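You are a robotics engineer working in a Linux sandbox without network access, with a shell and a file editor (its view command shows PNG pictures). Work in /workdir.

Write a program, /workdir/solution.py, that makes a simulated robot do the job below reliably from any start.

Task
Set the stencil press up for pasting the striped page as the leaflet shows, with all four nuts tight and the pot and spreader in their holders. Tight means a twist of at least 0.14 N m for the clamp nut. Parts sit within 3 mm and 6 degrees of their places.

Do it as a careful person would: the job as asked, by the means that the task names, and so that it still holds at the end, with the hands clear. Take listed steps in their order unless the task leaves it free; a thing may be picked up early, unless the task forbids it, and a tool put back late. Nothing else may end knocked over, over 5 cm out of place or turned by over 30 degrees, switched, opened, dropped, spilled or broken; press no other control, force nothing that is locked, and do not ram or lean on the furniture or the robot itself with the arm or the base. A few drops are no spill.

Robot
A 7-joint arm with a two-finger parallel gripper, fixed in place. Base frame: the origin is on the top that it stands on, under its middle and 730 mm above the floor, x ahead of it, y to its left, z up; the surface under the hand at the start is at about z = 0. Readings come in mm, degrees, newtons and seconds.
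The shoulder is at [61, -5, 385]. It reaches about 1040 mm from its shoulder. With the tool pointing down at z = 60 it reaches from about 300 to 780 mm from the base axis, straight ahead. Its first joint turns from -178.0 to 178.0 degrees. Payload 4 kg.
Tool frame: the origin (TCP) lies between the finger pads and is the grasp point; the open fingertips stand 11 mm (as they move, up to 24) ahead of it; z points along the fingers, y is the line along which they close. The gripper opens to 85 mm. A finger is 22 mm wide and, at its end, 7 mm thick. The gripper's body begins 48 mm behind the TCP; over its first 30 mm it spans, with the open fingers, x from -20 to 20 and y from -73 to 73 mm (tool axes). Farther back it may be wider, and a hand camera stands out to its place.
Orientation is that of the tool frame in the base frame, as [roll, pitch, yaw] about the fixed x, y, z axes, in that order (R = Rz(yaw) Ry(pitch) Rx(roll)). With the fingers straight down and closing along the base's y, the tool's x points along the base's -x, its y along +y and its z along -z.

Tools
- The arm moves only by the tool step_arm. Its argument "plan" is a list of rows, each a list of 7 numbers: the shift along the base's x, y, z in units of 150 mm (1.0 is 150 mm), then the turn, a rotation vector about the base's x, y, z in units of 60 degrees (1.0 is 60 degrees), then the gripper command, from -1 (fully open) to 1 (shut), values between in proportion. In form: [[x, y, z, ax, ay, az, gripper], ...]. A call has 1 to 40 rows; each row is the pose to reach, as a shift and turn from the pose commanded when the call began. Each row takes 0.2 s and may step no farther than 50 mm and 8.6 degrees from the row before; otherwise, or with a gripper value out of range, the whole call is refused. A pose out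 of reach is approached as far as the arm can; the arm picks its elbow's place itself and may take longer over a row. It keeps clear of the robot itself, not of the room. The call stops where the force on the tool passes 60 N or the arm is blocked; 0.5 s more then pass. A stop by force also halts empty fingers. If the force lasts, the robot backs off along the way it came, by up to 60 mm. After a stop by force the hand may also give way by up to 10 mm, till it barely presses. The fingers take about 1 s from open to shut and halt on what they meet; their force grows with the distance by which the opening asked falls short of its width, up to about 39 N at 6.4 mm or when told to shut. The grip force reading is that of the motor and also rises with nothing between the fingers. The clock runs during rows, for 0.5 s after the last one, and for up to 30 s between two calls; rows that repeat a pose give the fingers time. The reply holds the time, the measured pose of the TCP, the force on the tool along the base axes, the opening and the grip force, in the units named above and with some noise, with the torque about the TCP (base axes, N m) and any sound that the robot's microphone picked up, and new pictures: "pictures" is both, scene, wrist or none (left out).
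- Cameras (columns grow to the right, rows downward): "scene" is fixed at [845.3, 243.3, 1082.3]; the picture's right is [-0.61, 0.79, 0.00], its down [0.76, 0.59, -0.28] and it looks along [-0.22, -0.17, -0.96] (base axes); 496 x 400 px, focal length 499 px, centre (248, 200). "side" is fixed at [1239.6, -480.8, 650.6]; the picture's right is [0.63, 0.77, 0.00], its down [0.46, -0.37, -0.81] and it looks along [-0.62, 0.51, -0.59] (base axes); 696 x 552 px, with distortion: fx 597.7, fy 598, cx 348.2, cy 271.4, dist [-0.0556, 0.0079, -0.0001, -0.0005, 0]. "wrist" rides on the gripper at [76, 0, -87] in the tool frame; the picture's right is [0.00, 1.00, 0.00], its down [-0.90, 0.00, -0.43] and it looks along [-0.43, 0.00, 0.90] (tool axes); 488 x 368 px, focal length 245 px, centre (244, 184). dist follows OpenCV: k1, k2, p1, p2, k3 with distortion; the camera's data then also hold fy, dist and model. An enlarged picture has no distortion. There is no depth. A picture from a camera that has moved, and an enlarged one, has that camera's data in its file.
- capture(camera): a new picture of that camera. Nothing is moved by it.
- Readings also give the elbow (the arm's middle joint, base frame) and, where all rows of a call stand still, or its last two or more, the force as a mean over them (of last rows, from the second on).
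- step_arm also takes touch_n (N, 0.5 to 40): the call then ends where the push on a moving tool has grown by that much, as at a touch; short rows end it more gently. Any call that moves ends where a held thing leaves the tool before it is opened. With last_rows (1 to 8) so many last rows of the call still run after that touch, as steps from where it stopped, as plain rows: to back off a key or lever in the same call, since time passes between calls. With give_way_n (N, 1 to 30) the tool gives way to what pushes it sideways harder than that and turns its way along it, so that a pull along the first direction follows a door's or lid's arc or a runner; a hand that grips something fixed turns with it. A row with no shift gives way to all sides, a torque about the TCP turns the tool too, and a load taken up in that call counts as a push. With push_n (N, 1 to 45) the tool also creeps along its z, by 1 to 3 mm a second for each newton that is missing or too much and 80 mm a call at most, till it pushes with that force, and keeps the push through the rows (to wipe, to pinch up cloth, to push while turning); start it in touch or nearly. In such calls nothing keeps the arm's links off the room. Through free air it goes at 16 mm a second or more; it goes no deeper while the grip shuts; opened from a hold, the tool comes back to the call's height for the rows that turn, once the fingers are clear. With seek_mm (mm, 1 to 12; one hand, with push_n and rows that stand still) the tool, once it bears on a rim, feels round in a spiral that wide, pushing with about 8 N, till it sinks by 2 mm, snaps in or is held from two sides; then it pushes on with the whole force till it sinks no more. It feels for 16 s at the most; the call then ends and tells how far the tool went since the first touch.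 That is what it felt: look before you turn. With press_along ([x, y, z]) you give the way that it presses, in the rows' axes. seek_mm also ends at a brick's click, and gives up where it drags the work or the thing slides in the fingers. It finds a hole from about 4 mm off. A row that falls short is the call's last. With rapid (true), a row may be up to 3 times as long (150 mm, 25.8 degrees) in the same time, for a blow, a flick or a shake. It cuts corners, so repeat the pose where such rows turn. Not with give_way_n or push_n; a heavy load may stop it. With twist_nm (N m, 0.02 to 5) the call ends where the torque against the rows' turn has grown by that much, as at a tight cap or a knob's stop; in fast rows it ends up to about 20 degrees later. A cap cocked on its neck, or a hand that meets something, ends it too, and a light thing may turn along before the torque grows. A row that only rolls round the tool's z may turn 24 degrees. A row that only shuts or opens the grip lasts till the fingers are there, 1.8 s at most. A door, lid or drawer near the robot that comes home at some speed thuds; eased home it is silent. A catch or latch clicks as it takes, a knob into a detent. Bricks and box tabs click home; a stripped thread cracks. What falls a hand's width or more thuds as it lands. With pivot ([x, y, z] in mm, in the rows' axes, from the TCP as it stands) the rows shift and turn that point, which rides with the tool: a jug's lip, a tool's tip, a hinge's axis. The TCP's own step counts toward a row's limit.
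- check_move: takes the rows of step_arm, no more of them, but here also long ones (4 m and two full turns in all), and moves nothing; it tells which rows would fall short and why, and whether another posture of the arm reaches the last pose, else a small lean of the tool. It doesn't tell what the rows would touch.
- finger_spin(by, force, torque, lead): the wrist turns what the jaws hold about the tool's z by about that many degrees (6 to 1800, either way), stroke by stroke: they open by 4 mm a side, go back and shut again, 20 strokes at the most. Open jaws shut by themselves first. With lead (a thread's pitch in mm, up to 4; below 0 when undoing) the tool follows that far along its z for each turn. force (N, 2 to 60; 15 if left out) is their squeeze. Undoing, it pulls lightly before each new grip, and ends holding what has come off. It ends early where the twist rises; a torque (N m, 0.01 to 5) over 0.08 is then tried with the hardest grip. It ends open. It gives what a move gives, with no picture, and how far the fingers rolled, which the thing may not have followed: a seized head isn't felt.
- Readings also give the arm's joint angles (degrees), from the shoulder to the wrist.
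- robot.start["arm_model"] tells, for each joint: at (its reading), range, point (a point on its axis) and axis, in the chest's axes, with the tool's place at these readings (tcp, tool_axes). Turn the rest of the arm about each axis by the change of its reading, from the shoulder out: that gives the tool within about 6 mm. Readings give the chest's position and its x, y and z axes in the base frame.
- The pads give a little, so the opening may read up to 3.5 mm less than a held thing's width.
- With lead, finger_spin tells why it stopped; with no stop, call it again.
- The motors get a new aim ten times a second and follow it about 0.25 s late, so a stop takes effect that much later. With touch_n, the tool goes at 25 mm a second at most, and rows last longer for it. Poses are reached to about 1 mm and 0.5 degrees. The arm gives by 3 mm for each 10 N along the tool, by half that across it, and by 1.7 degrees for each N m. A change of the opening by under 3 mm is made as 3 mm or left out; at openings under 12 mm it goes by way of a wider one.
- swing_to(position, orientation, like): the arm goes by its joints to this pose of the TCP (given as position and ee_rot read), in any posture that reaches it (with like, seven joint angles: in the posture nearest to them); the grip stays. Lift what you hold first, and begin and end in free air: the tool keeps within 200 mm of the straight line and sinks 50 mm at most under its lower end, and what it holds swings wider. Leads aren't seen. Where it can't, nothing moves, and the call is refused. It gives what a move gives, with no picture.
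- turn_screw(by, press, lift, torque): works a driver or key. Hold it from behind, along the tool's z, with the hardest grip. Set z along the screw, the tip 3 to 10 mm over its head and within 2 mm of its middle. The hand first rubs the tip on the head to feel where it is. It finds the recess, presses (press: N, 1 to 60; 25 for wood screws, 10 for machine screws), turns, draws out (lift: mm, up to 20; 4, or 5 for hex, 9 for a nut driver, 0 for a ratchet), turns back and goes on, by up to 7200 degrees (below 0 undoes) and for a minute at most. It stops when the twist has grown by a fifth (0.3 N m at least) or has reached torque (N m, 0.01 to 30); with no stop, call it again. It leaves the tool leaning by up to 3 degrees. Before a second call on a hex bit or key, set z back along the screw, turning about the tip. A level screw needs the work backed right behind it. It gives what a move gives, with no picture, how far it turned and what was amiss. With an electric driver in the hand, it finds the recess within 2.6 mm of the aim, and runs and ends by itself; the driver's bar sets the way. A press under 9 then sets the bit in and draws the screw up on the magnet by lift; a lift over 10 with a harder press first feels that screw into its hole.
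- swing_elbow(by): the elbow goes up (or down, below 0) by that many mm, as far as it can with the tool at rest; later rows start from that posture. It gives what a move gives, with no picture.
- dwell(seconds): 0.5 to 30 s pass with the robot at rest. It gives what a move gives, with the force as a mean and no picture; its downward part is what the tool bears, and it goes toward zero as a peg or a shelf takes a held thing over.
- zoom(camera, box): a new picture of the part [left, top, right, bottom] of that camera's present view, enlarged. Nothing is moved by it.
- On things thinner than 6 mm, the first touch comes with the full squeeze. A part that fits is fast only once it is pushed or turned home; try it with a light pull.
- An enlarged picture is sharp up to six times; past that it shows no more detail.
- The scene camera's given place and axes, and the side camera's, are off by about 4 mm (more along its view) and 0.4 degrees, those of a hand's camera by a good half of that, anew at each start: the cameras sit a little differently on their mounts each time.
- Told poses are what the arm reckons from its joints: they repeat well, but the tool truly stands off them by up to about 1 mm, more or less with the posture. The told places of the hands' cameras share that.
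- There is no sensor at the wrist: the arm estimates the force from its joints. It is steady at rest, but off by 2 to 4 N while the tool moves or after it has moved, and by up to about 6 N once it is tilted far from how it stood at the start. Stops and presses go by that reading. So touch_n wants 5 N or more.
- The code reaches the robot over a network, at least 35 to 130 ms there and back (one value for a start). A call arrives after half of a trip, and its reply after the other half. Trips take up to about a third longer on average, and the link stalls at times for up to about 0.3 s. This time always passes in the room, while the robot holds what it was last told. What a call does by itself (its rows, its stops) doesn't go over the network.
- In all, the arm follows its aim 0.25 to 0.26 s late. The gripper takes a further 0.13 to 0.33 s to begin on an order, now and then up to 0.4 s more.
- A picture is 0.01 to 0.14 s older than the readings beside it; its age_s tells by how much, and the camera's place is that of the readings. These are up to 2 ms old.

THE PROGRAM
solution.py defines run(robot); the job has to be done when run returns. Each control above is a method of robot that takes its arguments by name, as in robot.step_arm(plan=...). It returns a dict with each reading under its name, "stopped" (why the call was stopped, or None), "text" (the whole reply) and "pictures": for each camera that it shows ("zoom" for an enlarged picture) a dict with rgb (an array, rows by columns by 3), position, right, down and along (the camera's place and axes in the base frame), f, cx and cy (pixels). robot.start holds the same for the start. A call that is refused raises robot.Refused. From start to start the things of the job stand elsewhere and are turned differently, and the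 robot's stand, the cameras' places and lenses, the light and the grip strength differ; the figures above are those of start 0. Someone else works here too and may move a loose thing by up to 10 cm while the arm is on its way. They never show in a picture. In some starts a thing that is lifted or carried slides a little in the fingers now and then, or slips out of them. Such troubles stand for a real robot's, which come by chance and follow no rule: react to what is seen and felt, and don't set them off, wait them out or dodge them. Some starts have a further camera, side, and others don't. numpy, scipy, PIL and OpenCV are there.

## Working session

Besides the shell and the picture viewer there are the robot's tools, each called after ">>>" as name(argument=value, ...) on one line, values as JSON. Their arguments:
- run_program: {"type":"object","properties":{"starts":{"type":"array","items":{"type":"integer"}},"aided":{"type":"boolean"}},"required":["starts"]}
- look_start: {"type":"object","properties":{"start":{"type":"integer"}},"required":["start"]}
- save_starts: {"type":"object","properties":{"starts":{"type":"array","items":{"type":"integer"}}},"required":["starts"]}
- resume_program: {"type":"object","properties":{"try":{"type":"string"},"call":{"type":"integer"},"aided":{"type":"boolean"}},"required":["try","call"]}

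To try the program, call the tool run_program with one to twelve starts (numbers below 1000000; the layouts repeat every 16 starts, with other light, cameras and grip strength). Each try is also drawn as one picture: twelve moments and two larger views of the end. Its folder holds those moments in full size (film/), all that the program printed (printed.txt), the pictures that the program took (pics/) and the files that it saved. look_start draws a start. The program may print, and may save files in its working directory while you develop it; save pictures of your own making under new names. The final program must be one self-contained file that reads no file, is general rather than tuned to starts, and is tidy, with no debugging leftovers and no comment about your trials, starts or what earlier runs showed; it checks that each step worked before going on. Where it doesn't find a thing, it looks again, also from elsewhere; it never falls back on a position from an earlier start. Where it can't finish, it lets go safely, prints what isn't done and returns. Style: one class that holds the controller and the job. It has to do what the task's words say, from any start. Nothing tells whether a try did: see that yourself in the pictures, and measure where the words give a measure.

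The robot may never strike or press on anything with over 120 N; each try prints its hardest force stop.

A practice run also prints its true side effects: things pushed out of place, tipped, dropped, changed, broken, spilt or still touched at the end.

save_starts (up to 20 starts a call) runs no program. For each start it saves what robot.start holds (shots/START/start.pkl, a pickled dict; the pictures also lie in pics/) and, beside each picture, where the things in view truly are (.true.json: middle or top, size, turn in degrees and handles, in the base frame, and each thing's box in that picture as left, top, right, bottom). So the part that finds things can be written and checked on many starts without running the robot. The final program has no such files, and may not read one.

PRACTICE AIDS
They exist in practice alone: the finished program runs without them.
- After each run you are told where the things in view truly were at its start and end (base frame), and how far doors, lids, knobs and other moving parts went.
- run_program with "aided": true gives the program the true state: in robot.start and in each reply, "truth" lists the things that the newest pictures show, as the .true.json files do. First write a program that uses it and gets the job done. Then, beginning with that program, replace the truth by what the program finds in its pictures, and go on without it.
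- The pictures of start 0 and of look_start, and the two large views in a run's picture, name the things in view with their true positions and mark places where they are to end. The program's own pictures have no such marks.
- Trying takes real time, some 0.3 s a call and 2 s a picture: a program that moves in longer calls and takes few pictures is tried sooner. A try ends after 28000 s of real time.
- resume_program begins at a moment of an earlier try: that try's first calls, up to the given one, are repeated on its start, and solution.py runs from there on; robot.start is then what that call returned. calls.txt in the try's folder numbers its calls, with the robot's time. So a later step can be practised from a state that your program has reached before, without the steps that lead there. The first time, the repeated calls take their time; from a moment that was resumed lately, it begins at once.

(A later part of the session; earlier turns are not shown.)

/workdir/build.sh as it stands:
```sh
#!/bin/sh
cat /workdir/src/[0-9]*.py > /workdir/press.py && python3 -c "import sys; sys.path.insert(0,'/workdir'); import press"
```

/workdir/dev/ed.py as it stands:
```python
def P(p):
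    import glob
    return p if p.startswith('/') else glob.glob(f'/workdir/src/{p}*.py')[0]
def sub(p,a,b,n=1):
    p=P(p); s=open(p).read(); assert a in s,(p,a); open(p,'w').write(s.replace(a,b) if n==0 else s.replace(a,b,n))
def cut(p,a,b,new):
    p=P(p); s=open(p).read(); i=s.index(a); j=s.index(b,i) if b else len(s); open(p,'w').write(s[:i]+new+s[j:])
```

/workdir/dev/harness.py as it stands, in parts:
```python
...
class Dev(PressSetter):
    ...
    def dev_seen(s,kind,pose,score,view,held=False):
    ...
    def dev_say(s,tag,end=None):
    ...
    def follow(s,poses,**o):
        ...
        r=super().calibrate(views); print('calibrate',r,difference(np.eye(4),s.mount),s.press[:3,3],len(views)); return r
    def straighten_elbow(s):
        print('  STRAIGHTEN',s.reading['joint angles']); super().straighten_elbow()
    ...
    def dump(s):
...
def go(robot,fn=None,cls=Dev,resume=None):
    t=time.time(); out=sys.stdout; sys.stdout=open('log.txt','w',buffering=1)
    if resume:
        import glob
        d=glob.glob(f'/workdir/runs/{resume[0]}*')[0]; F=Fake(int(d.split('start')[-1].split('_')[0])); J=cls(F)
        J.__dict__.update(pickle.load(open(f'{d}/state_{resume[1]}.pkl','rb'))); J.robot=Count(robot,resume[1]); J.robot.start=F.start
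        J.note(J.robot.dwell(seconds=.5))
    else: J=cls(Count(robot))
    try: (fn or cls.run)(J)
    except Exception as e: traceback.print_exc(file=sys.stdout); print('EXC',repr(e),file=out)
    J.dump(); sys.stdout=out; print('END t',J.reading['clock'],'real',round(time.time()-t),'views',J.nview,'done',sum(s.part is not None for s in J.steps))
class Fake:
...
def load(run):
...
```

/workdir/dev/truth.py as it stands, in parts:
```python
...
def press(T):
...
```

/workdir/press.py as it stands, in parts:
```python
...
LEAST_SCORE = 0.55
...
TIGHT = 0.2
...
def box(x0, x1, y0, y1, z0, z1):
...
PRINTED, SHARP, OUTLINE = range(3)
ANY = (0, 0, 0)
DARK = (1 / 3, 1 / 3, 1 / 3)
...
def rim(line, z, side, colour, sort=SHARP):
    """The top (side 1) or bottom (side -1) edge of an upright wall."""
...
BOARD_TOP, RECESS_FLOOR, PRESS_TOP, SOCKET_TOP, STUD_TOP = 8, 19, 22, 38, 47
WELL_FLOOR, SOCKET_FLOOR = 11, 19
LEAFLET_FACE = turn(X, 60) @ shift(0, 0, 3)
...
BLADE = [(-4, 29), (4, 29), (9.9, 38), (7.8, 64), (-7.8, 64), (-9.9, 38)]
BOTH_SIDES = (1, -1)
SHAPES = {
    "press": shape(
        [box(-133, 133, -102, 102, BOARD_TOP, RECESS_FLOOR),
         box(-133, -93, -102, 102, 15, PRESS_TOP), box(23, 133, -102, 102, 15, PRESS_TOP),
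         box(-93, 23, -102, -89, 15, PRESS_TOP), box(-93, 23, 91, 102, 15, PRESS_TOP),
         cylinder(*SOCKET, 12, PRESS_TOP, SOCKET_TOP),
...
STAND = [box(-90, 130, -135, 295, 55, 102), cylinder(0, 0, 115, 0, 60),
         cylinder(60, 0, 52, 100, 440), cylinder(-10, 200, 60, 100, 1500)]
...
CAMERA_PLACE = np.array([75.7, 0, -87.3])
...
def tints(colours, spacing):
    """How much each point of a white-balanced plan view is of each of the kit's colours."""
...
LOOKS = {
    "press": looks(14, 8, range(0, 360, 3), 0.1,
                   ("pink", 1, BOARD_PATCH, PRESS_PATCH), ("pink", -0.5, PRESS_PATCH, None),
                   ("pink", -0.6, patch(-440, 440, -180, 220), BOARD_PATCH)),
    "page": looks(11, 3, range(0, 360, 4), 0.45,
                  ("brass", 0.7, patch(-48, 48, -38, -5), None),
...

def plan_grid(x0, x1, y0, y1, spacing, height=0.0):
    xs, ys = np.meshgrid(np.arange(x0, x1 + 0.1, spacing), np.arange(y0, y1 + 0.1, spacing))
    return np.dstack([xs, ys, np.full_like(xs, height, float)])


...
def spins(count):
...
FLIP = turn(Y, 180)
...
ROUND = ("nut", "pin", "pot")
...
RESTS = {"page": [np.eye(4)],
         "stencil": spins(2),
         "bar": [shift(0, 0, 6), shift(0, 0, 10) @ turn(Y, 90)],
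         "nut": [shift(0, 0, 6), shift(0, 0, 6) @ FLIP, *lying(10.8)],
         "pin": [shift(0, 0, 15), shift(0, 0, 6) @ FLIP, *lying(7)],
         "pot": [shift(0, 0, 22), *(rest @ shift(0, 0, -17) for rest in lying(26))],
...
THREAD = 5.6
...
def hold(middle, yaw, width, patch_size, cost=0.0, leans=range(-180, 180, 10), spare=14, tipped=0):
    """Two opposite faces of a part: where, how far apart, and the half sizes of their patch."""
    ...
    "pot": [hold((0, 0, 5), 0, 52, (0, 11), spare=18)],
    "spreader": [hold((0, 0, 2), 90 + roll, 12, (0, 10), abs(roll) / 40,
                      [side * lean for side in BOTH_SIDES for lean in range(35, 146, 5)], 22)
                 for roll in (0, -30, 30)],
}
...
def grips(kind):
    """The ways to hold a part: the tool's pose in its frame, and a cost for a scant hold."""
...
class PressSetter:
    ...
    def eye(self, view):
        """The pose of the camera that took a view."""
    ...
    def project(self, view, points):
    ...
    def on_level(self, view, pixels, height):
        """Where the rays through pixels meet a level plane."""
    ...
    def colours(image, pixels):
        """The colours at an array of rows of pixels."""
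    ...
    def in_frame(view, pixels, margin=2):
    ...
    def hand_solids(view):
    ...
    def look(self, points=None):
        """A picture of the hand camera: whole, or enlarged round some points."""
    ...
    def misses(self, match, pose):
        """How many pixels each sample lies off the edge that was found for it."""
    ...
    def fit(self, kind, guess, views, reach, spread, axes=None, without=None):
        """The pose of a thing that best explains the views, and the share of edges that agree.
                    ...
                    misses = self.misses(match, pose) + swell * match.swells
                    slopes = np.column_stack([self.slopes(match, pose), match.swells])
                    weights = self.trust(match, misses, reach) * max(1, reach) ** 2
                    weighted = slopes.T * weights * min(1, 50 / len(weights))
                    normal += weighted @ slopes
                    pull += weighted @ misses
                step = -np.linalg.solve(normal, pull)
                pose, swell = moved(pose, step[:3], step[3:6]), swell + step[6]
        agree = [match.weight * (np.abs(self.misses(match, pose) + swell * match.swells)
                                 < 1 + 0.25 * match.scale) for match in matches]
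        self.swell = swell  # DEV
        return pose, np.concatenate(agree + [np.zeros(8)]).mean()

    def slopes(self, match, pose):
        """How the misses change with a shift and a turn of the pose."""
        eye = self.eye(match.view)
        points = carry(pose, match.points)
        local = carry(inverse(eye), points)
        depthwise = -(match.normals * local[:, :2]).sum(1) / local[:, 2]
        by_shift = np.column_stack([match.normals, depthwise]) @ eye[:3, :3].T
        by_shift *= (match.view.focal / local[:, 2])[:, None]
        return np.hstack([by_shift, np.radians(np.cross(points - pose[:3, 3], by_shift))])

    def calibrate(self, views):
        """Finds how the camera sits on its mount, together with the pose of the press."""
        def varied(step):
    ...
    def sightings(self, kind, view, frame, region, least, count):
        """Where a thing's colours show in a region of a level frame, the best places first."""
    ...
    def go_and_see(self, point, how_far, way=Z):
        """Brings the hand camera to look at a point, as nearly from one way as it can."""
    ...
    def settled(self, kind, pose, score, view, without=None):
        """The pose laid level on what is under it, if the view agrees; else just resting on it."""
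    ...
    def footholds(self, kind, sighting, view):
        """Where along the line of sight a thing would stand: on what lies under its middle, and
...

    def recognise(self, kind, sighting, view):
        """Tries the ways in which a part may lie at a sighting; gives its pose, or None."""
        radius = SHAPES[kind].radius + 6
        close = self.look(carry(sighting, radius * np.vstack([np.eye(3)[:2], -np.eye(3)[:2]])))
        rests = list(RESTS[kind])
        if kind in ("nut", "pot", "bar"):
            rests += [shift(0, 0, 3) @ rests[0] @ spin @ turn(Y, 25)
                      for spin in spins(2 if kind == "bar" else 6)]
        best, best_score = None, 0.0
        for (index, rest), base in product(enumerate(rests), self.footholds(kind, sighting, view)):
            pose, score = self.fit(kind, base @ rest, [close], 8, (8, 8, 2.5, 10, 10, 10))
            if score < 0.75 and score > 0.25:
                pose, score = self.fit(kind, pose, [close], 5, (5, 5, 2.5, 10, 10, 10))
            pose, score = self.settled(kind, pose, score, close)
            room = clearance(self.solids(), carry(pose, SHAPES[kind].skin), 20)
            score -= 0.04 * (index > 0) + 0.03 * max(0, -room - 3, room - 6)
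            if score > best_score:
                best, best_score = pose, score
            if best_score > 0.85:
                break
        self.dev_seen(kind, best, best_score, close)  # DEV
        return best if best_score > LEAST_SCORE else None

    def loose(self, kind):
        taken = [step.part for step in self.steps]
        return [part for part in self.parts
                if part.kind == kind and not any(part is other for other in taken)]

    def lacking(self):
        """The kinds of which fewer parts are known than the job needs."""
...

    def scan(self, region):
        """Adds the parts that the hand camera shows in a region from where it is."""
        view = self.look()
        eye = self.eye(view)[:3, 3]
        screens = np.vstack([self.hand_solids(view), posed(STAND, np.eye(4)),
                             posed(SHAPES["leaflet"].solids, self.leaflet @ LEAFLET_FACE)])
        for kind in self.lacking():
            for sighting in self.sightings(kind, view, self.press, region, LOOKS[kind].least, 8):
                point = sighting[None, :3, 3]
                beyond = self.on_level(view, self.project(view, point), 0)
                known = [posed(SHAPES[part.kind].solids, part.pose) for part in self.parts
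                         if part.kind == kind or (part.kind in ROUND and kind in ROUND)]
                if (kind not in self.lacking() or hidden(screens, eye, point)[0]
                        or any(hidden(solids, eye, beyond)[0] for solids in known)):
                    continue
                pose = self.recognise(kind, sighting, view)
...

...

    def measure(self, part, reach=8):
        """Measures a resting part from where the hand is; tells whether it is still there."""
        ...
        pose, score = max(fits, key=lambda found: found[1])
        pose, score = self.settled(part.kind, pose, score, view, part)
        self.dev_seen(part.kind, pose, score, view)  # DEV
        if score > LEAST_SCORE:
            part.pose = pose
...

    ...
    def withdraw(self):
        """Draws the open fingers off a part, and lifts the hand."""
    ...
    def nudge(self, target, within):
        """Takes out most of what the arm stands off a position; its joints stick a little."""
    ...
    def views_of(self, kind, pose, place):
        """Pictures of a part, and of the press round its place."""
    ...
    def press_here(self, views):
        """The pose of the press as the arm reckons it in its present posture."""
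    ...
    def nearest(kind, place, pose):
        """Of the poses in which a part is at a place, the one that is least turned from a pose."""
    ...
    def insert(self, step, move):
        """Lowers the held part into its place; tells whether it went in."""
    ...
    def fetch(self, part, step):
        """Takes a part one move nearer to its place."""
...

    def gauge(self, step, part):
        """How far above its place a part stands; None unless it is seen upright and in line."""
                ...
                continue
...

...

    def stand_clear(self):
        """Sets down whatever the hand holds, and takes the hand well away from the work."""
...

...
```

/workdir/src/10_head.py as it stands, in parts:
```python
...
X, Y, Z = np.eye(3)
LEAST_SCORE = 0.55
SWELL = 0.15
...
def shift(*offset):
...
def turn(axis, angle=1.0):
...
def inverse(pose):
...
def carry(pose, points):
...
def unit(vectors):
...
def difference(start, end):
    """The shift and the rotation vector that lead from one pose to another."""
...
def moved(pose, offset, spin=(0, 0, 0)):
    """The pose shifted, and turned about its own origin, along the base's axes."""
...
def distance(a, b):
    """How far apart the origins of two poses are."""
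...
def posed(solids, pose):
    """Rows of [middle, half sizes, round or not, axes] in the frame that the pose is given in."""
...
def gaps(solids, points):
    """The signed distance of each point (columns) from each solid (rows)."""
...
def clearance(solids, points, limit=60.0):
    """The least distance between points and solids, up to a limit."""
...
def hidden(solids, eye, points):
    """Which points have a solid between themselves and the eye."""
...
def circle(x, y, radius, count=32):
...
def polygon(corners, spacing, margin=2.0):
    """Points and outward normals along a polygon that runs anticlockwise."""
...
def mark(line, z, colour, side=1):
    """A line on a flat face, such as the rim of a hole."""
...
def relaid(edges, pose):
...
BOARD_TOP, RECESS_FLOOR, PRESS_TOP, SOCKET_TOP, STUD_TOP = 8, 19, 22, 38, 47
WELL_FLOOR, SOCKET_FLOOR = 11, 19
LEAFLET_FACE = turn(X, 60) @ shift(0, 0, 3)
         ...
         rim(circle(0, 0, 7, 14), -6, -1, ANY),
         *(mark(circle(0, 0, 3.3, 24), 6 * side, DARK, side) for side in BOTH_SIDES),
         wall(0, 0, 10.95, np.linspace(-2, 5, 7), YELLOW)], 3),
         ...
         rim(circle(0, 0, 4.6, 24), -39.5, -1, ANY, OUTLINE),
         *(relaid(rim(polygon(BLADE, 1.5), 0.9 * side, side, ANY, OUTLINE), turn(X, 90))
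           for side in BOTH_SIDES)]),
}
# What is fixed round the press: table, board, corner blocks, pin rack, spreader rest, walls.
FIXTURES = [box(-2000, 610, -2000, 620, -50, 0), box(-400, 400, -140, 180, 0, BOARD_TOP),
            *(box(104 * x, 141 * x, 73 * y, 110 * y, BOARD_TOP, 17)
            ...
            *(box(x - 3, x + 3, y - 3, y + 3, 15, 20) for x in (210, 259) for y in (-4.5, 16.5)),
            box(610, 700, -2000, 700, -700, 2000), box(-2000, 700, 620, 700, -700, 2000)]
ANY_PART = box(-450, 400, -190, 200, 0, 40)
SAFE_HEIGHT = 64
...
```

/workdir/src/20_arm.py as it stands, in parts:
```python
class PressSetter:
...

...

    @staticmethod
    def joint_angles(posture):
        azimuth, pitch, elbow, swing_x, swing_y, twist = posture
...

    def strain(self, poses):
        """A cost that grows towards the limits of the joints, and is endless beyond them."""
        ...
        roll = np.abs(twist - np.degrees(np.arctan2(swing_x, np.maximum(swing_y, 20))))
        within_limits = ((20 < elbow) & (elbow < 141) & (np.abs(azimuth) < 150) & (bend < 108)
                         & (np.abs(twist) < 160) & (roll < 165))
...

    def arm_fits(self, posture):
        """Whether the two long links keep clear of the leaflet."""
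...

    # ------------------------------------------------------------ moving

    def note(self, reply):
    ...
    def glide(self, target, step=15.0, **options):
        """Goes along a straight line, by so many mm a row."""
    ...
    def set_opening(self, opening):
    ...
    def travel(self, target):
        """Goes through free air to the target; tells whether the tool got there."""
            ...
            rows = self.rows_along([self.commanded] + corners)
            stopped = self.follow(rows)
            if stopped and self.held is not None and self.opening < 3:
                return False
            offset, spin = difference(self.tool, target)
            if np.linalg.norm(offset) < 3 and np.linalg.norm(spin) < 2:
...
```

View /workdir/tmp/v.png

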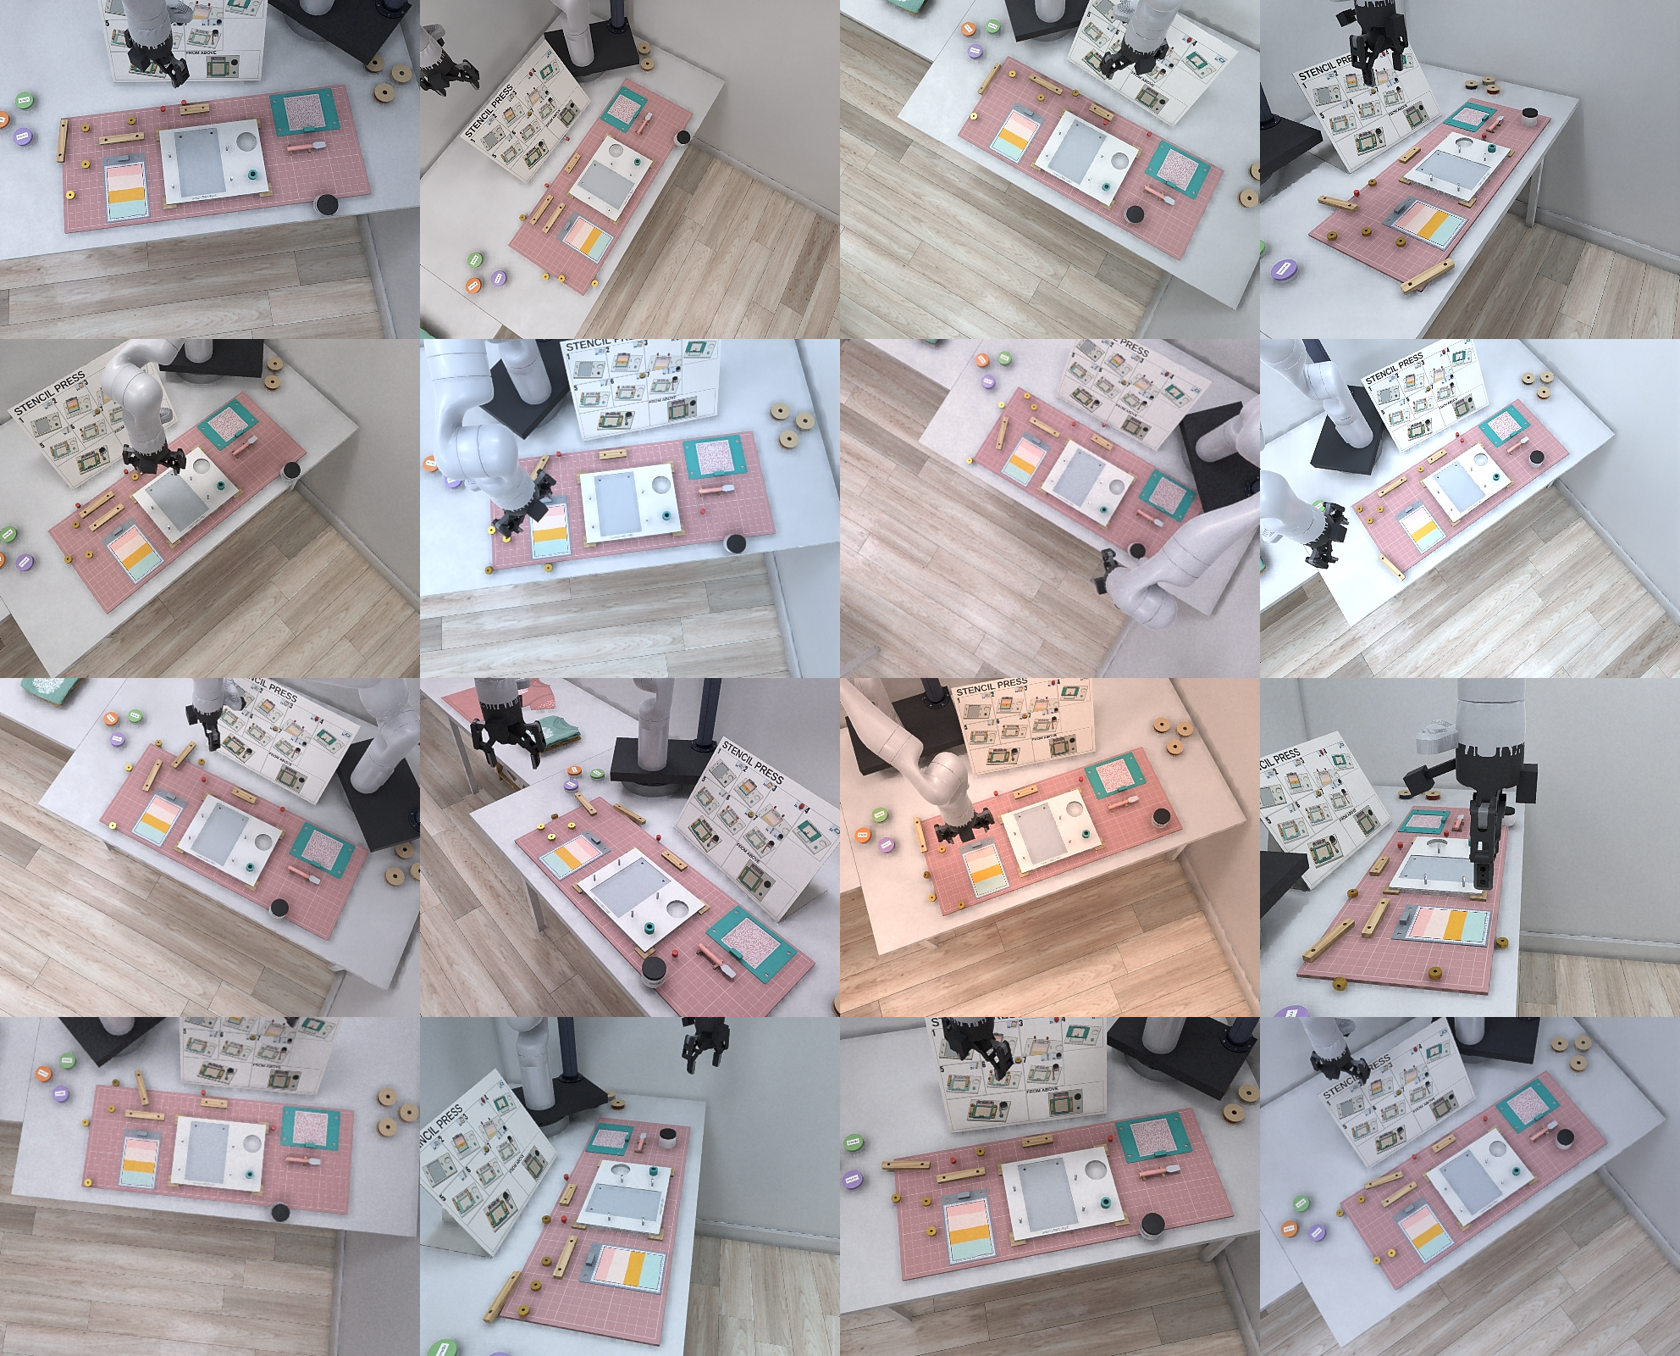

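```bash
cd /workdir
python3 - <<'E'
import sys; sys.path.insert(0,'dev')
from ed import *
sub('10','WELL_FLOOR, SOCKET_FLOOR = 11, 19','WELL_FLOOR, SOCKET_FLOOR = 11, 11.5')
sub('10','mark(circle(0, 0, 3.3, 24), 6 * side, DARK, side)','mark(circle(0, 0, 3.3, 24), 6 * side, ANY, side)')
sub('10','''FIXTURES = [box(-2000, 610''','''WALLS = [box(610, 700, -2000, 700, -700, 2000), box(-2000, 700, 620, 700, -700, 2000)]
FIXTURES = [box(-2000, 610''')
sub('10','''            box(610, 700, -2000, 700, -700, 2000), box(-2000, 700, 620, 700, -700, 2000)]
ANY''','''            *WALLS]
ANY''')
cut('20','    def arm_fits','    # ------------------------------------------------------------ moving','''    def links(self, posture):
        """Points along the upper arm and the forearm; the elbow is the tenth."""
        upper = shift(self.shoulder) @ turn(Z, posture[0]) @ turn(Y, posture[1])
        lower = upper @ shift(0, 0, self.upper_arm) @ turn(Y, posture[2])
        line = np.linspace(0.1, 1, 10)[:, None] * Z
        return np.vstack([carry(upper, line * self.upper_arm), carry(lower, line * self.forearm)])

    def wall_gap(self, posture):
        return gaps(posed(WALLS, self.press), self.links(posture)[9:]).min()

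    def arm_fits(self, posture):
        """Whether the two long links keep clear of the leaflet and the walls."""
        leaflet = posed(SHAPES["leaflet"].solids, self.leaflet @ LEAFLET_FACE)
        return gaps(leaflet, self.links(posture)).min() > 68 and self.wall_gap(posture) > 125

''')
sub('20','''            stopped = self.follow(rows)
            if stopped and self.held is not None and self.opening < 3:
                return False
''','''            near_wall = min(self.wall_gap(self.posture(row)) for row in rows) < 240
            stride = 4 if near_wall else 40
            for first in range(0, len(rows), stride):
                self.lift_elbow()
                if self.follow(rows[first:first + stride]):
                    break
            self.lift_elbow()
            if self.held is not None and self.opening < 3:
                return False
''')
sub('20','''    @staticmethod
    def rows_along''','''    def lift_elbow(self):
        """The elbow drifts to the side of where the plans expect it; brings it back in time."""
        posture = self.posture(self.tool)
        drift = np.linalg.norm(self.links(posture)[9] - self.reading["elbow"])
        if drift > min(110, self.wall_gap(posture) - 105):
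            self.note(self.robot.swing_elbow(by=150))
            print("  elbow", drift, self.wall_gap(posture), np.linalg.norm(self.links(posture)[9] - self.reading["elbow"]), self.reading["stopped"], difference(self.commanded, self.tool), self.reading["joint angles"])  # DEV

    @staticmethod
    def rows_along''')
sub('20','(np.abs(azimuth) < 150)','(np.abs(azimuth) < 110)')
cut('30','''        agree = [match.weight''','    def slopes','''        self.swell = swell  # DEV
        return pose, self.agreement(matches, pose, swell)

    def agreement(self, matches, pose, swell):
        """The share of edges that lie where they should, as a mean over two crossing directions
        in which straight lines alone count for little."""
        expected, met = 3 * np.eye(2), np.zeros((2, 2))
        for match in matches:
            near = np.abs(self.misses(match, pose) + swell * match.swells) < 1 + 0.25 * match.scale
            expected += match.normals.T @ match.normals
            met += (match.normals.T * match.weight * near) @ match.normals
        self.old = np.trace(met) / (np.trace(expected) + 2)  # DEV
        return np.sqrt(max(np.linalg.det(met), 0) / np.linalg.det(expected))

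''')
sub('17','''    "spreader": [hold((0, 0, 2), 90 + roll, 12, (0, 10), abs(roll) / 40,
                      [side * lean for side in BOTH_SIDES for lean in range(35, 146, 5)], 22)
                 for roll in (0, -30, 30)],''','''    "spreader": [hold((0, 0, 2), 90 + roll, 12, (0, 10), abs(roll) / 40 + 2 * (side < 0),
                      range(35 * side, 146 * side, 5 * side), 22)
                 for roll in (0, -30, 30) for side in BOTH_SIDES],''')
E
./build.sh; python3 - <<'E'
import sys; sys.path.insert(0,'/workdir/dev')
from harness import *
g=grips('spreader')
for fam in (2,22,25,45):
    i=np.flatnonzero(g.family==fam)[0]; T=g.tool[i]; print(fam,g.cost[i],T[:3,2],unit(carry(T,CAMERA_PLACE)))
E
cat > tmp/t6.py <<'E'
import sys; sys.path.insert(0,'/workdir/dev')
from harness import *
for run in sys.argv[1:]:
    J,L,view=load(run); rows={}
    for n,kind,pose,score,held in L['log']:
        if pose is None or score<.35: continue
        v=view(n); J.parts=[Record(kind=k,pose=p) for k,p,h in v.parts if not h and not(k==kind and distance(p,pose)<25)]
        q,s=J.fit(kind,pose,[v],.8,(.3,.3,.3,.3,.3,.3))
        rows.setdefault(kind+'*'*held,[]).append(f'{n}:{J.old:.2f}>{s:.2f}')
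    for k,r in rows.items(): print(run,k,' '.join(r[:42]))
E
python3 tmp/t6.py 011 013 014 | cut -c1-700
```

```text
2 2.004793388429752 [ 0.    0.71 -0.71] [-0.   -0.19  0.98]
22 1.9947933884297522 [-0.    0.57  0.82] [-0.   -0.94 -0.35]
25 4.004793388429753 [ 0.   -0.71 -0.71] [0.   0.98 0.21]
45 3.9947933884297524 [-0.   -0.57  0.82] [ 0.    0.03 -1.  ]
011 stencil 7:0.94>0.95 52:0.93>0.93 53:0.94>0.95 56:0.90>0.90
011 pot 8:0.90>0.92
011 spreader 9:0.91>0.86
011 page 11:0.36>0.36 12:0.97>0.97 31:0.94>0.95 32:0.94>0.95 35:0.92>0.94
011 bar 13:0.93>0.92 14:0.88>0.89 57:0.91>0.90 58:0.90>0.87 61:0.91>0.86 62:0.93>0.91 63:0.91>0.89 66:0.90>0.82
011 nut 15:0.22>0.26 16:0.36>0.37 17:0.90>0.92 18:0.79>0.81 21:0.62>0.60 23:0.21>0.23 25:0.92>0.94 67:0.89>0.91 68:0.90>0.92 74:0.93>0.94 75:0.91>0.93 76:0.93>0.94 79:0.92>0.94 80:0.92>0.94 81:0.90>0.92 90:0.41>0.42
011 pin 27:0.76>0.79 30:0.84>0.85 36:0.86>0.89 37:0.80>0.80 43:0.86>0.88 44:0.86>0.88 45:0.85>0.88 51:0.86>0.88
011 press 33:0.36>0.36 34:0.64>0.66 35:0.93>0.95 38:0.82>0.84 40:0.85>0.87 42:0.85>0.87 46:0.92>0.92 48:0.83>0.86 50:0.92>0.92 54:0.75>0.73 55:0.56>0.54 56:0.88>0.89 59:0.47>0.48 60:0.59>0.63 61:0.86>0.88 64:0.69>0.70 65:0.74>0.75 66:0.89>0.90 69:0.89>0.90 71:0.75>0.74 73:0.87>0.88 82:0.80>0.70 84:0.64>0.56 86:0.88>0.89
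011 page* 33:0.88>0.90 34:0.89>0.90
011 pin* 39:0.77>0.80 41:0.74>0.76 47:0.67>0.70 49:0.76>0.78
011 stencil* 54:0.93>0.93 55:0.93>0.93
011 bar* 59:0.87>0.88 60:0.87>0.88 64:0.87>0.88 65:0.88>0.89
011 nut* 70:0.89>0.91 72:0.90>0.92 78:0.78>0.80 83:0.66>0.69 85:0.68>0.71
013 stencil 7:0.92>0.93
013 pin 9:0.84>0.86 27:0.86>0.88
013 pot 10:0.92>0.93
013 spreader 11:0.91>0.85
013 page 13:0.39>0.39 14:0.96>0.97
013 bar 15:0.67>0.73 16:0.48>0.38 30:0.40>0.21 49:0.93>0.94
013 nut 20:0.36>0.37 21:0.20>0.24 23:0.92>0.93 24:0.93>0.94 25:0.65>0.66 32:0.21>0.23 33:0.19>0.22 41:0.24>0.27 42:0.40>0.41 45:0.92>0.93
014 nut 0:0.91>0.92 1:0.91>0.92 7:0.76>0.77 10:0.92>0.94 13:0.90>0.91 44:0.92>0.93 53:0.92>0.94 66:0.93>0.94 76:0.93>0.94 89:0.92>0.93 104:0.92>0.93 110:0.92>0.93 113:0.93>0.94 124:0.92>0.93 125:0.75>0.76 138:0.92>0.94 141:0.93>0.94 147:0.91>0.93 150:0.92>0.94 157:0.91>0.93 160:0.92>0.94 177:0.91>0.93 191:0.92>0.94 206:0.91>0.93 217:0.88>0.90 225:0.91>0.93 228:0.91>0.93 231:0.86>0.87 243:0.92>0.93 260:0.93>0.94 262:0.90>0.92
014 press 2:0.78>0.78 4:0.64>0.65 6:0.87>0.89 8:0.89>0.89 9:0.90>0.91 11:0.82>0.81 12:0.90>0.92 16:0.75>0.77 17:0.64>0.66 18:0.87>0.89 21:0.65>0.61 22:0.63>0.60 23:0.79>0.76 27:0.90>0.91 28:0.84>0.85 29:0.85>0.86
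014 nut* 3:0.88>0.89 5:0.76>0.78
014 pot 14:0.93>0.94 15:0.93>0.95 18:0.92>0.94
014 pot* 16:0.74>0.77 17:0.79>0.82
014 spreader 19:0.85>0.86 20:0.81>0.83 23:0.71>0.52 24:0.68>0.32 25:0.86>0.64 26:0.82>0.73 29:0.76>0.60 30:0.86>0.65 31:0.84>0.60 35:0.47>0.52 42:0.60>0.47 46:0.51>0.39 50:0.45>0.46 51:0.66>0.63 59:0.37>0.39 64:0.46>0.48 67:0.50>0.39 73:0.43>0.43 74:0.67>0.64 77:0.30>0.28 80:0.42>0.45 87:0.43>0.38 91:0.49>0.29 92:0.50>0.39 96:0.45>0.46 99:0.40>0.41 102:0.62>0.51 105:0.45>0.20 107:0.85>0.81 114:0.63>0.65 115:0.35>0.29 117:0.42>0.49 121:0.63>0.51 126:0.50>0.43 129:0.47>0.35 136:0.63>0.46 142:0.47>0.09 144:0.75>0.39 154:0.72>0.40 161:0.61>0.38 162:0.38>0.17 164:0.49>0.34
014 spreader* 21:0.69>0.68 22:0.73>0.72 27:0.77>0.66 28:0.77>0.66
```

```bash
cd /workdir; python3 dev/harness.py 014 107,114,144,154,74,46 3 500; grep -n "\[107\]\|\[114\]\|\[144\]\|\[154\]" runs/014_start4/log.txt
```

```text
303:  [107] spreader 0.86 [-46.39 135.4   25.46] z[-1.   -0.    0.08] yaw -89.1
313:  [114] spreader 0.63 [-46.61 138.83  24.46] z[-1.    0.04  0.  ] yaw -92.5
385:  [144] spreader 0.84 [212.32 177.54  13.45] z[ 1. -0. -0.] yaw 90.0
406:  [154] spreader 0.66 [  9.5  104.29  12.73] z[-0.99  0.01  0.1 ] yaw -94.1
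```

View /workdir/tmp/v.png

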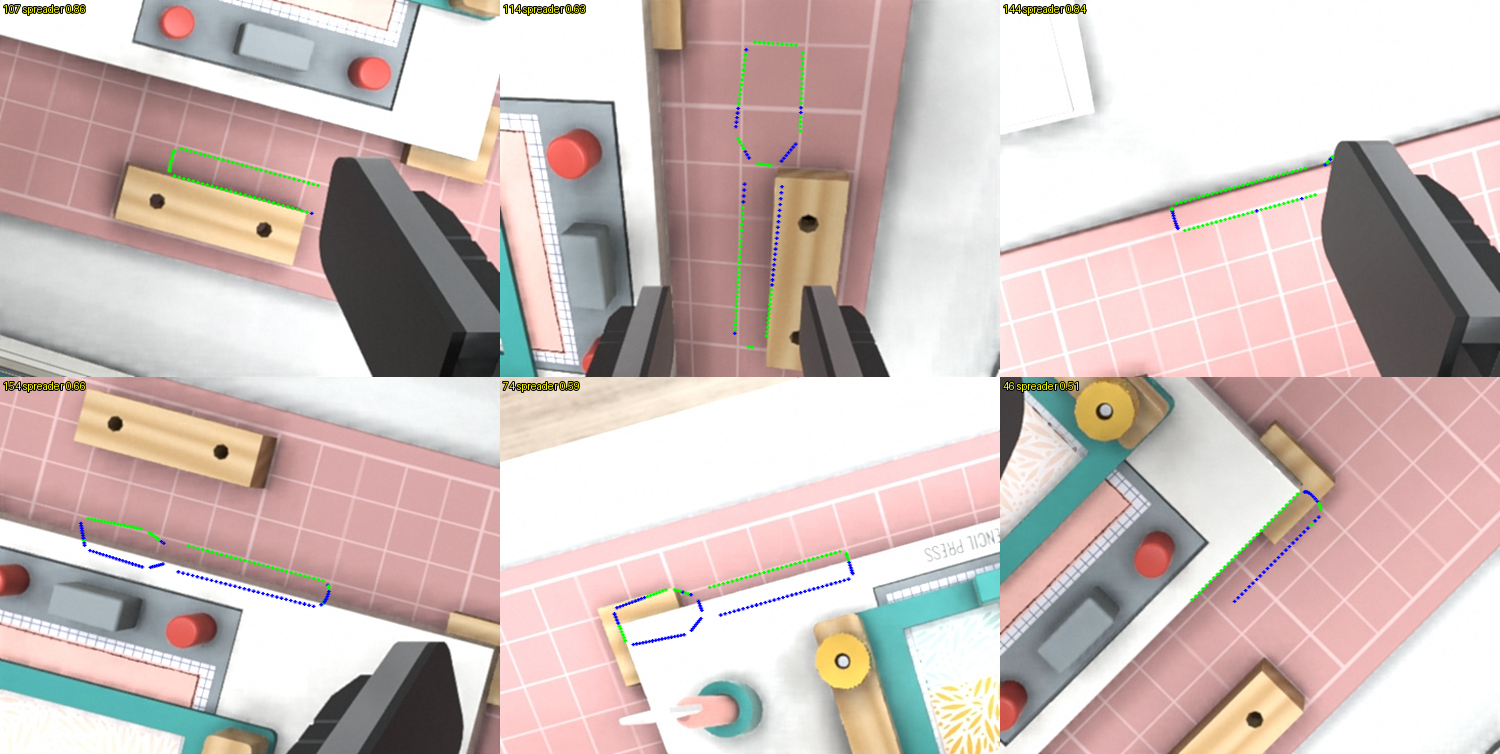

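```bash
cd /workdir; python3 - <<'E'
import sys; sys.path.insert(0,'dev')
from ed import *
sub('17','2 * (side < 0)','2 * (side > 0)')
sub('10','''         *(relaid(rim(polygon(BLADE, 1.5), 0.9 * side, side, ANY, OUTLINE), turn(X, 90))
''','''         *(relaid(rim(polygon(BLADE, 1.5), 0.9 * side, side, ANY, OUTLINE), turn(X, 90))[5:]
''')
cut('40','    def recognise(','    def loose(','''    def tinted(self, kind, pose, view):
        """How well the colours fit: lines on the pink board can pass for the spreader's edges."""
        if kind != "spreader":
            return 1.0
        pixels = self.project(view, carry(pose @ turn(X, 90), plan_grid(-4, 4, 40, 58, 2)))
        return 1 - tints(np.float32(self.colours(view.image, pixels) / self.white), 30)["pink"].mean()

    def in_sight(self, kind, pose, view):
        """The share of a part that a view could show at all."""
        eye = self.eye(view)[:3, 3]
        skin = carry(pose, SHAPES[kind].skin[::3])
        skin += 3 * unit(eye - skin)
        solids = np.vstack([self.solids(), self.hand_solids(view)])
        return np.mean(self.in_frame(view, self.project(view, skin)) & ~hidden(solids, eye, skin))

    def recognise(self, kind, sighting, view):
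        """Tries the ways in which a part may lie at a sighting; gives the best pose and score."""
        radius = SHAPES[kind].radius + 6
        close = self.look(carry(sighting, radius * np.vstack([np.eye(3)[:2], -np.eye(3)[:2]])))
        rests = list(RESTS[kind])
        if kind in ("nut", "pot", "bar"):
            rests += [shift(0, 0, 3) @ rests[0] @ spin @ turn(Y, 25)
                      for spin in spins(2 if kind == "bar" else 6)]
        best, best_score = sighting, 0.0
        for (index, rest), base in product(enumerate(rests), self.footholds(kind, sighting, view)):
            pose, score = self.fit(kind, base @ rest, [close], 8, (8, 8, 2.5, 10, 10, 10))
            if 0.25 < score < 0.8 and SHAPES[kind].radius > 40:
                pose, score = self.fit(kind, pose, [close], 6, (5, 5, 2.5, 10, 10, 10))
            pose, score = self.settled(kind, pose, score, close)
            score *= self.tinted(kind, pose, close) * min(self.in_sight(kind, pose, close) + 0.15, 1)
            afloat = clearance(self.solids(), carry(pose, SHAPES[kind].skin), 20)
            score -= 0.04 * (index > 0) + 0.03 * max(0, afloat - 6)
            if score > best_score:
                best, best_score = pose, score
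            if best_score > 0.83:
                break
        self.dev_seen(kind, best, best_score, close)  # DEV
        return best, best_score

''')
cut('40','    def scan(','    def measure(','''    def scan(self, region, kinds, least):
        """Adds the parts that the hand camera shows in a region; gives the doubtful sightings."""
        view = self.look()
        eye, doubts = self.eye(view)[:3, 3], []
        screens = np.vstack([self.hand_solids(view), posed(STAND, np.eye(4)),
                             posed(SHAPES["leaflet"].solids, self.leaflet @ LEAFLET_FACE)])
        for kind in kinds:
            for sighting in self.sightings(kind, view, self.press, region, LOOKS[kind].least, 8):
                point = sighting[None, :3, 3]
                beyond = self.on_level(view, self.project(view, point), 0)
                known = [posed(SHAPES[part.kind].solids, part.pose) for part in self.parts
                         if part.kind == kind or (part.kind in ROUND and kind in ROUND)]
                if (kind not in self.lacking() or hidden(screens, eye, point)[0]
                        or any(hidden(solids, eye, beyond)[0] for solids in known)):
                    continue
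                pose, score = self.recognise(kind, sighting, view)
                if any(distance(pose, part.pose) < 12 for part in self.parts if part.kind == kind):
                    continue
                if score > least:
                    self.parts.append(Record(kind=kind, pose=pose, failures=0))
                elif score > 0.43:
                    doubts.append(Record(kind=kind, pose=pose, score=score))
        return doubts

    def survey(self, near=None):
        """Looks over the table till every part is known, beginning near a point if given."""
        stations = [] if near is None else [(*carry(inverse(self.press), near)[:2], 340, 0, 0)]
        stations += STATIONS
        if self.opening < 80:
            self.set_opening(85)
        for x, y, how_far, *slant in stations:
            if not self.lacking():
                return
            way = self.press[:3, :3] @ unit(np.array([*slant, 1.0]))
            if not self.go_and_see(carry(self.press, (x, y, BOARD_TOP)), how_far, way):
                continue
            region = (max(x - 270, -600), min(x + 270, 590), -215, 330)
            for doubt in sorted(self.scan(region, self.lacking(), SURE), key=lambda one: -one.score):
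                point = doubt.pose[:3, 3]
                if doubt.kind in self.lacking() and self.go_and_see(
                        point, 190 + SHAPES[doubt.kind].radius, unit(Z + 0.5 * unit(point * [1, 1, 0]))):
                    x, y, _ = carry(inverse(self.press), point)
                    size = 35 + SHAPES[doubt.kind].radius
                    self.scan((x - size, x + size, y - size, y + size), [doubt.kind], LEAST_SCORE + 0.06)

''')
sub('40','''        pose, score = self.settled(part.kind, pose, score, view, part)
''','''        pose, score = self.settled(part.kind, pose, score, view, part)
        score *= self.tinted(part.kind, pose, view)
''')
sub('10','LEAST_SCORE = 0.55','LEAST_SCORE, SURE = 0.55, 0.72')
sub('15','''def plan_grid''','''# From where the table is looked over: the point aimed at, the distance and the slant.
STATIONS = [(230, 10, 400, 0, 0), (-250, 20, 400, 0, 0), (0, 30, 340, 0, -0.2),
            (-380, 60, 330, 0.3, -0.3), (-200, -90, 300, 0, -0.4), (-200, 170, 300, -0.3, -0.3),
            (200, 170, 300, 0.3, -0.3), (300, -60, 300, -0.3, -0.3), (0, -90, 300, 0, -0.5),
            (0, 150, 300, 0, 0)]


def plan_grid''')
cut('60','    def gauge(','    def stand_clear(','''    def gauge(self, step, part, lowest=0.0):
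        """How far above its place a part stands; None unless it is seen upright and in line."""
        place = self.press @ step.place
        for slant in (None, (0, -1, 1), (1, -0.3, 1), (-1, -0.3, 1)):
            if slant and not self.go_and_see(place[:3, 3], 170 + SHAPES[part.kind].radius,
                                             self.press[:3, :3] @ unit(np.array(slant))):
                continue
            height = np.clip(part.pose[2, 3] - place[2, 3], lowest, 0)
            guess = self.nearest(part.kind, moved(place, height * Z), part.pose)
            views = self.views_of(part.kind, guess, place)
            drift = self.press_here(views) @ inverse(self.press)
            spread = (step.play / 3, step.play / 3, 2, 1, 1, 3)
            pose, score = self.fit(part.kind, drift @ guess, views, 4, spread, without=part)
            self.dev_seen(part.kind, pose, score, views[-1])  # DEV
            pose = inverse(drift) @ pose
            offset, spin = difference(self.nearest(part.kind, place, pose), pose)
            print("gauge", offset, spin, score)  # DEV
            if (score > LEAST_SCORE and np.linalg.norm(offset[:2]) < step.play + 0.7
                    and lowest - 1.6 < offset[2] < 1.6 and np.linalg.norm(spin) < 5.5):
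                part.pose = pose
                return offset[2]
        return None

    def spin_down(self, step, part, height):
        """Turns a nut down its stud; tells whether the twist rose to that of a tight nut."""
        tools = self.press @ step.place @ shift(0, 0, height + 22) @ np.array(spins(24)) @ FLIP
        turning = 3 - (tools[:, :3, :3] * self.tool[:3, :3]).sum((1, 2))
        tool = tools[(self.strain(tools) + turning).argmin()]
        self.grip_command = 1 - 2 * 34 / 85
        if not self.travel(moved(tool, 22 * Z)):
            return False
        tool = self.press_here([self.look()]) @ inverse(self.press) @ tool
        self.nudge(moved(tool, 14 * Z), 0.5)
        stopped = self.glide(tool, 3, touch_n=8)
        turns, sunk = max(height + THREAD, 0) + 1.2, 0.0
        while not stopped and sunk < turns - 0.1:
            self.nudge(moved(self.commanded, tool[:3, 3] - sunk * Z - self.commanded[:3, 3]), 0.4)
            self.note(self.robot.finger_spin(by=min(360 * (turns - sunk), 1800), force=15,
                                             torque=TIGHT, lead=1))
            self.commanded = self.tool.copy()
            sunk += max(self.reading["fingers rolled"], 20) / 360
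            stopped = self.reading["stopped"]
            self.dev_say(f"spun {self.reading['fingers rolled']}", moved(tool, -sunk * Z))  # DEV
        part.pose = moved(part.pose, -sunk * Z)
        self.set_opening(36)
        self.withdraw()
        return bool(stopped) and "rose to the torque" in stopped

    def fasten(self, step, part):
        """Whether a part that seems to be at its place is truly home; a nut is tightened first."""
        if part.kind != "nut":
            return self.gauge(step, part) is not None
        height = self.gauge(step, part, -THREAD)
        for _ in range(4):
            if height is None:
                return False
            tight = self.spin_down(step, part, height)
            height = self.gauge(step, part, -THREAD)
            if tight and height is not None and height < 1.0 - THREAD:
                return True
        return False

    def do(self, step):
        """Works at one step of the leaflet till its part is seen to be home."""
        place, searches = self.press @ step.place, 0
        self.shunned = []
        for _ in range(16):
            if not self.loose(step.kind):
                searches += 1
                if searches > 2:
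                    raise RuntimeError(f"no {step.kind} was found")
                # A part that has dropped into its place is not picked out by the survey.
                self.parts.append(Record(kind=step.kind, pose=place, failures=0))
            part = min(self.loose(step.kind), key=lambda one: (
                distance(one.pose, place) > 9, one.failures, distance(one.pose, self.tool)))
            if distance(part.pose, place) < 9:
                if self.fasten(step, part):
                    step.part = part
                    return
                if not self.measure(part):
                    self.look_anew(place[:3, 3])
                    continue
            self.fetch(part, step)
        raise RuntimeError(f"the {step.kind} could not be placed")

''')
E
./build.sh
python3 - <<'E'
import sys; sys.path.insert(0,'/workdir/dev')
from ed import *
sub('/workdir/dev/harness.py','''    def straighten_elbow(s):''','''    def note(s,r):
        super().note(r); t=r.get('text','')
        for l in t.split('\\n'):
            if any(w in l for w in ('leant','sound','thud','crack','click')) and l not in getattr(s,'_said',[]): print('  !!',l,'t',r['clock'])
    def look_anew(s,near):
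        print('  ANEW t',s.reading['clock']); s.anew=getattr(s,'anew',0)+1; super().look_anew(near)
    def straighten_elbow(s):''')
sub('/workdir/dev/harness.py','''    J.dump(); sys.stdout=out; print('END t',J.reading['clock'],''','''    J.dump(); sys.stdout=out; L=open('log.txt').read()
    print('END t',J.reading['clock'],{k:L.count(k) for k in ('ANEW','slipped','leant','STRAIGHTEN','gripped','sought','Stopped')},''')
E
cat > solution.py <<'E'
import sys; sys.path.insert(0,'/workdir/dev')
from harness import *
def run(robot): go(robot)
E
```

```text
(no output)
```

>>> run_program(starts=[8,6])

```text
start 8: the program ran to its end; ended at 1377 s after 511 calls; force stops 0; side effects: none; picture: runs/017_start8/film.png
truly, at the start (base frame, mm): mounted striped page middle [699.0, -99.0, 15.0], turned 135.0 degrees; framed leaf stencil middle [237.0, 152.0, 16.0], turned 135.0 degrees; red register pin middle [315.0, -9.0, 19.0], turned 121.0 degrees; clamp bar middle [683.0, -246.0, 14.0], turned -39.0 degrees; red register pin middle [527.0, -182.0, 19.0], turned 0.0 degrees; clamp bar middle [564.0, -291.0, 13.0], turned 129.0 degrees; sealed paste pot middle [433.0, 292.0, 30.0], turned 90.0 degrees; pink paste spreader middle [323.0, 213.0, 21.0], turned -135.0 degrees; clamp nut middle [848.0, -109.0, 14.0], turned 151.0 degrees; clamp nut middle [752.0, -299.0, 6.0], turned -47.0 degrees; clamp nut middle [634.0, -362.0, 6.0], turned 152.0 degrees; clamp nut middle [513.0, -254.0, 6.0], turned 61.0 degrees; press leaflet middle [271.0, -218.0, 133.0], turned 132.0 degrees; pink project board middle [491.0, 25.0, 10.0], turned 135.0 degrees; stencil press middle [506.0, 39.0, 28.0], turned 135.0 degrees; shut purple tin middle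 [764.0, -410.0, 11.0], turned 147.0 degrees
truly, at the end (base frame, mm): mounted striped page middle [529.0, 13.0, 26.0], turned 135.0 degrees; framed leaf stencil middle [543.0, 27.0, 29.0], turned 135.0 degrees; red register pin middle [445.0, -12.0, 23.0], turned 118.0 degrees; clamp bar middle [596.0, -28.0, 31.0], turned -45.0 degrees; red register pin middle [504.0, -71.0, 23.0], turned -1.0 degrees; clamp bar middle [489.0, 80.0, 31.0], turned 135.0 degrees; sealed paste pot middle [409.0, 79.0, 33.0], turned 76.0 degrees; pink paste spreader middle [475.0, 147.0, 63.0], turned -55.0 degrees; clamp nut middle [518.0, 110.0, 43.0], turned 84.0 degrees; clamp nut middle [459.0, 51.0, 43.0], turned -81.0 degrees; clamp nut middle [626.0, 3.0, 43.0], turned 132.0 degrees; clamp nut middle [567.0, -56.0, 43.0], turned 58.0 degrees; stencil press middle [505.0, 39.0, 28.0], turned 135.0 degrees; pink project board middle [491.0, 25.0, 10.0], turned 135.0 degrees; press leaflet middle [271.0, -218.0, 133.0], turned 132.0 degrees
END t 1377.3 {'ANEW': 1, 'slipped': 0, 'leant': 0, 'STRAIGHTEN': 0, 'gripped': 15, 'sought': 2, 'Stopped': 0} real 1876 views 178 done 12

start 6: the program ran to its end; ended at 617 s after 461 calls; force stops 0; side effects: none; picture: runs/017_start6/film.png
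truly, at the start (base frame, mm): mounted striped page middle [664.0, -135.0, 15.0], turned 135.0 degrees; framed leaf stencil middle [201.0, 117.0, 16.0], turned 135.0 degrees; red register pin middle [356.0, -189.0, 11.0], turned -113.0 degrees; clamp bar middle [569.0, -230.0, 14.0], turned -135.0 degrees; red register pin middle [465.0, -215.0, 19.0], turned -143.0 degrees; clamp bar middle [724.0, -246.0, 14.0], turned -27.0 degrees; sealed paste pot middle [366.0, 276.0, 30.0], turned 164.0 degrees; pink paste spreader middle [288.0, 178.0, 21.0], turned -135.0 degrees; clamp nut middle [603.0, -358.0, 14.0], turned 94.0 degrees; clamp nut middle [860.0, -179.0, 8.0], turned 15.0 degrees; clamp nut middle [702.0, -351.0, 6.0], turned 169.0 degrees; clamp nut middle [589.0, -312.0, 14.0], turned 123.0 degrees; stencil press middle [470.0, 4.0, 28.0], turned 135.0 degrees; pink project board middle [456.0, -10.0, 10.0], turned 135.0 degrees
truly, at the end (base frame, mm): mounted striped page middle [495.0, -21.0, 26.0], turned 135.0 degrees; framed leaf stencil middle [201.0, 117.0, 16.0], turned 135.0 degrees; red register pin middle [712.0, -123.0, 19.0], turned -110.0 degrees; clamp bar middle [569.0, -230.0, 14.0], turned -135.0 degrees; red register pin middle [470.0, -106.0, 23.0], turned -131.0 degrees; clamp bar middle [724.0, -246.0, 14.0], turned -27.0 degrees; sealed paste pot middle [366.0, 276.0, 30.0], turned 164.0 degrees; pink paste spreader middle [288.0, 178.0, 21.0], turned -135.0 degrees; clamp nut middle [603.0, -358.0, 14.0], turned 94.0 degrees; clamp nut middle [860.0, -179.0, 8.0], turned 15.0 degrees; clamp nut middle [702.0, -351.0, 6.0], turned 169.0 degrees; clamp nut middle [589.0, -312.0, 14.0], turned 123.0 degrees; stencil press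 middle [470.0, 4.0, 28.0], turned 135.0 degrees; pink project board middle [456.0, -10.0, 10.0], turned 135.0 degrees; press leaflet middle [283.0, -265.0, 133.0], turned 137.0 degrees
END t 617.0 {'ANEW': 1, 'slipped': 0, 'leant': 0, 'STRAIGHTEN': 0, 'gripped': 17, 'sought': 0, 'Stopped': 1} real 525 views 193 done 2
```

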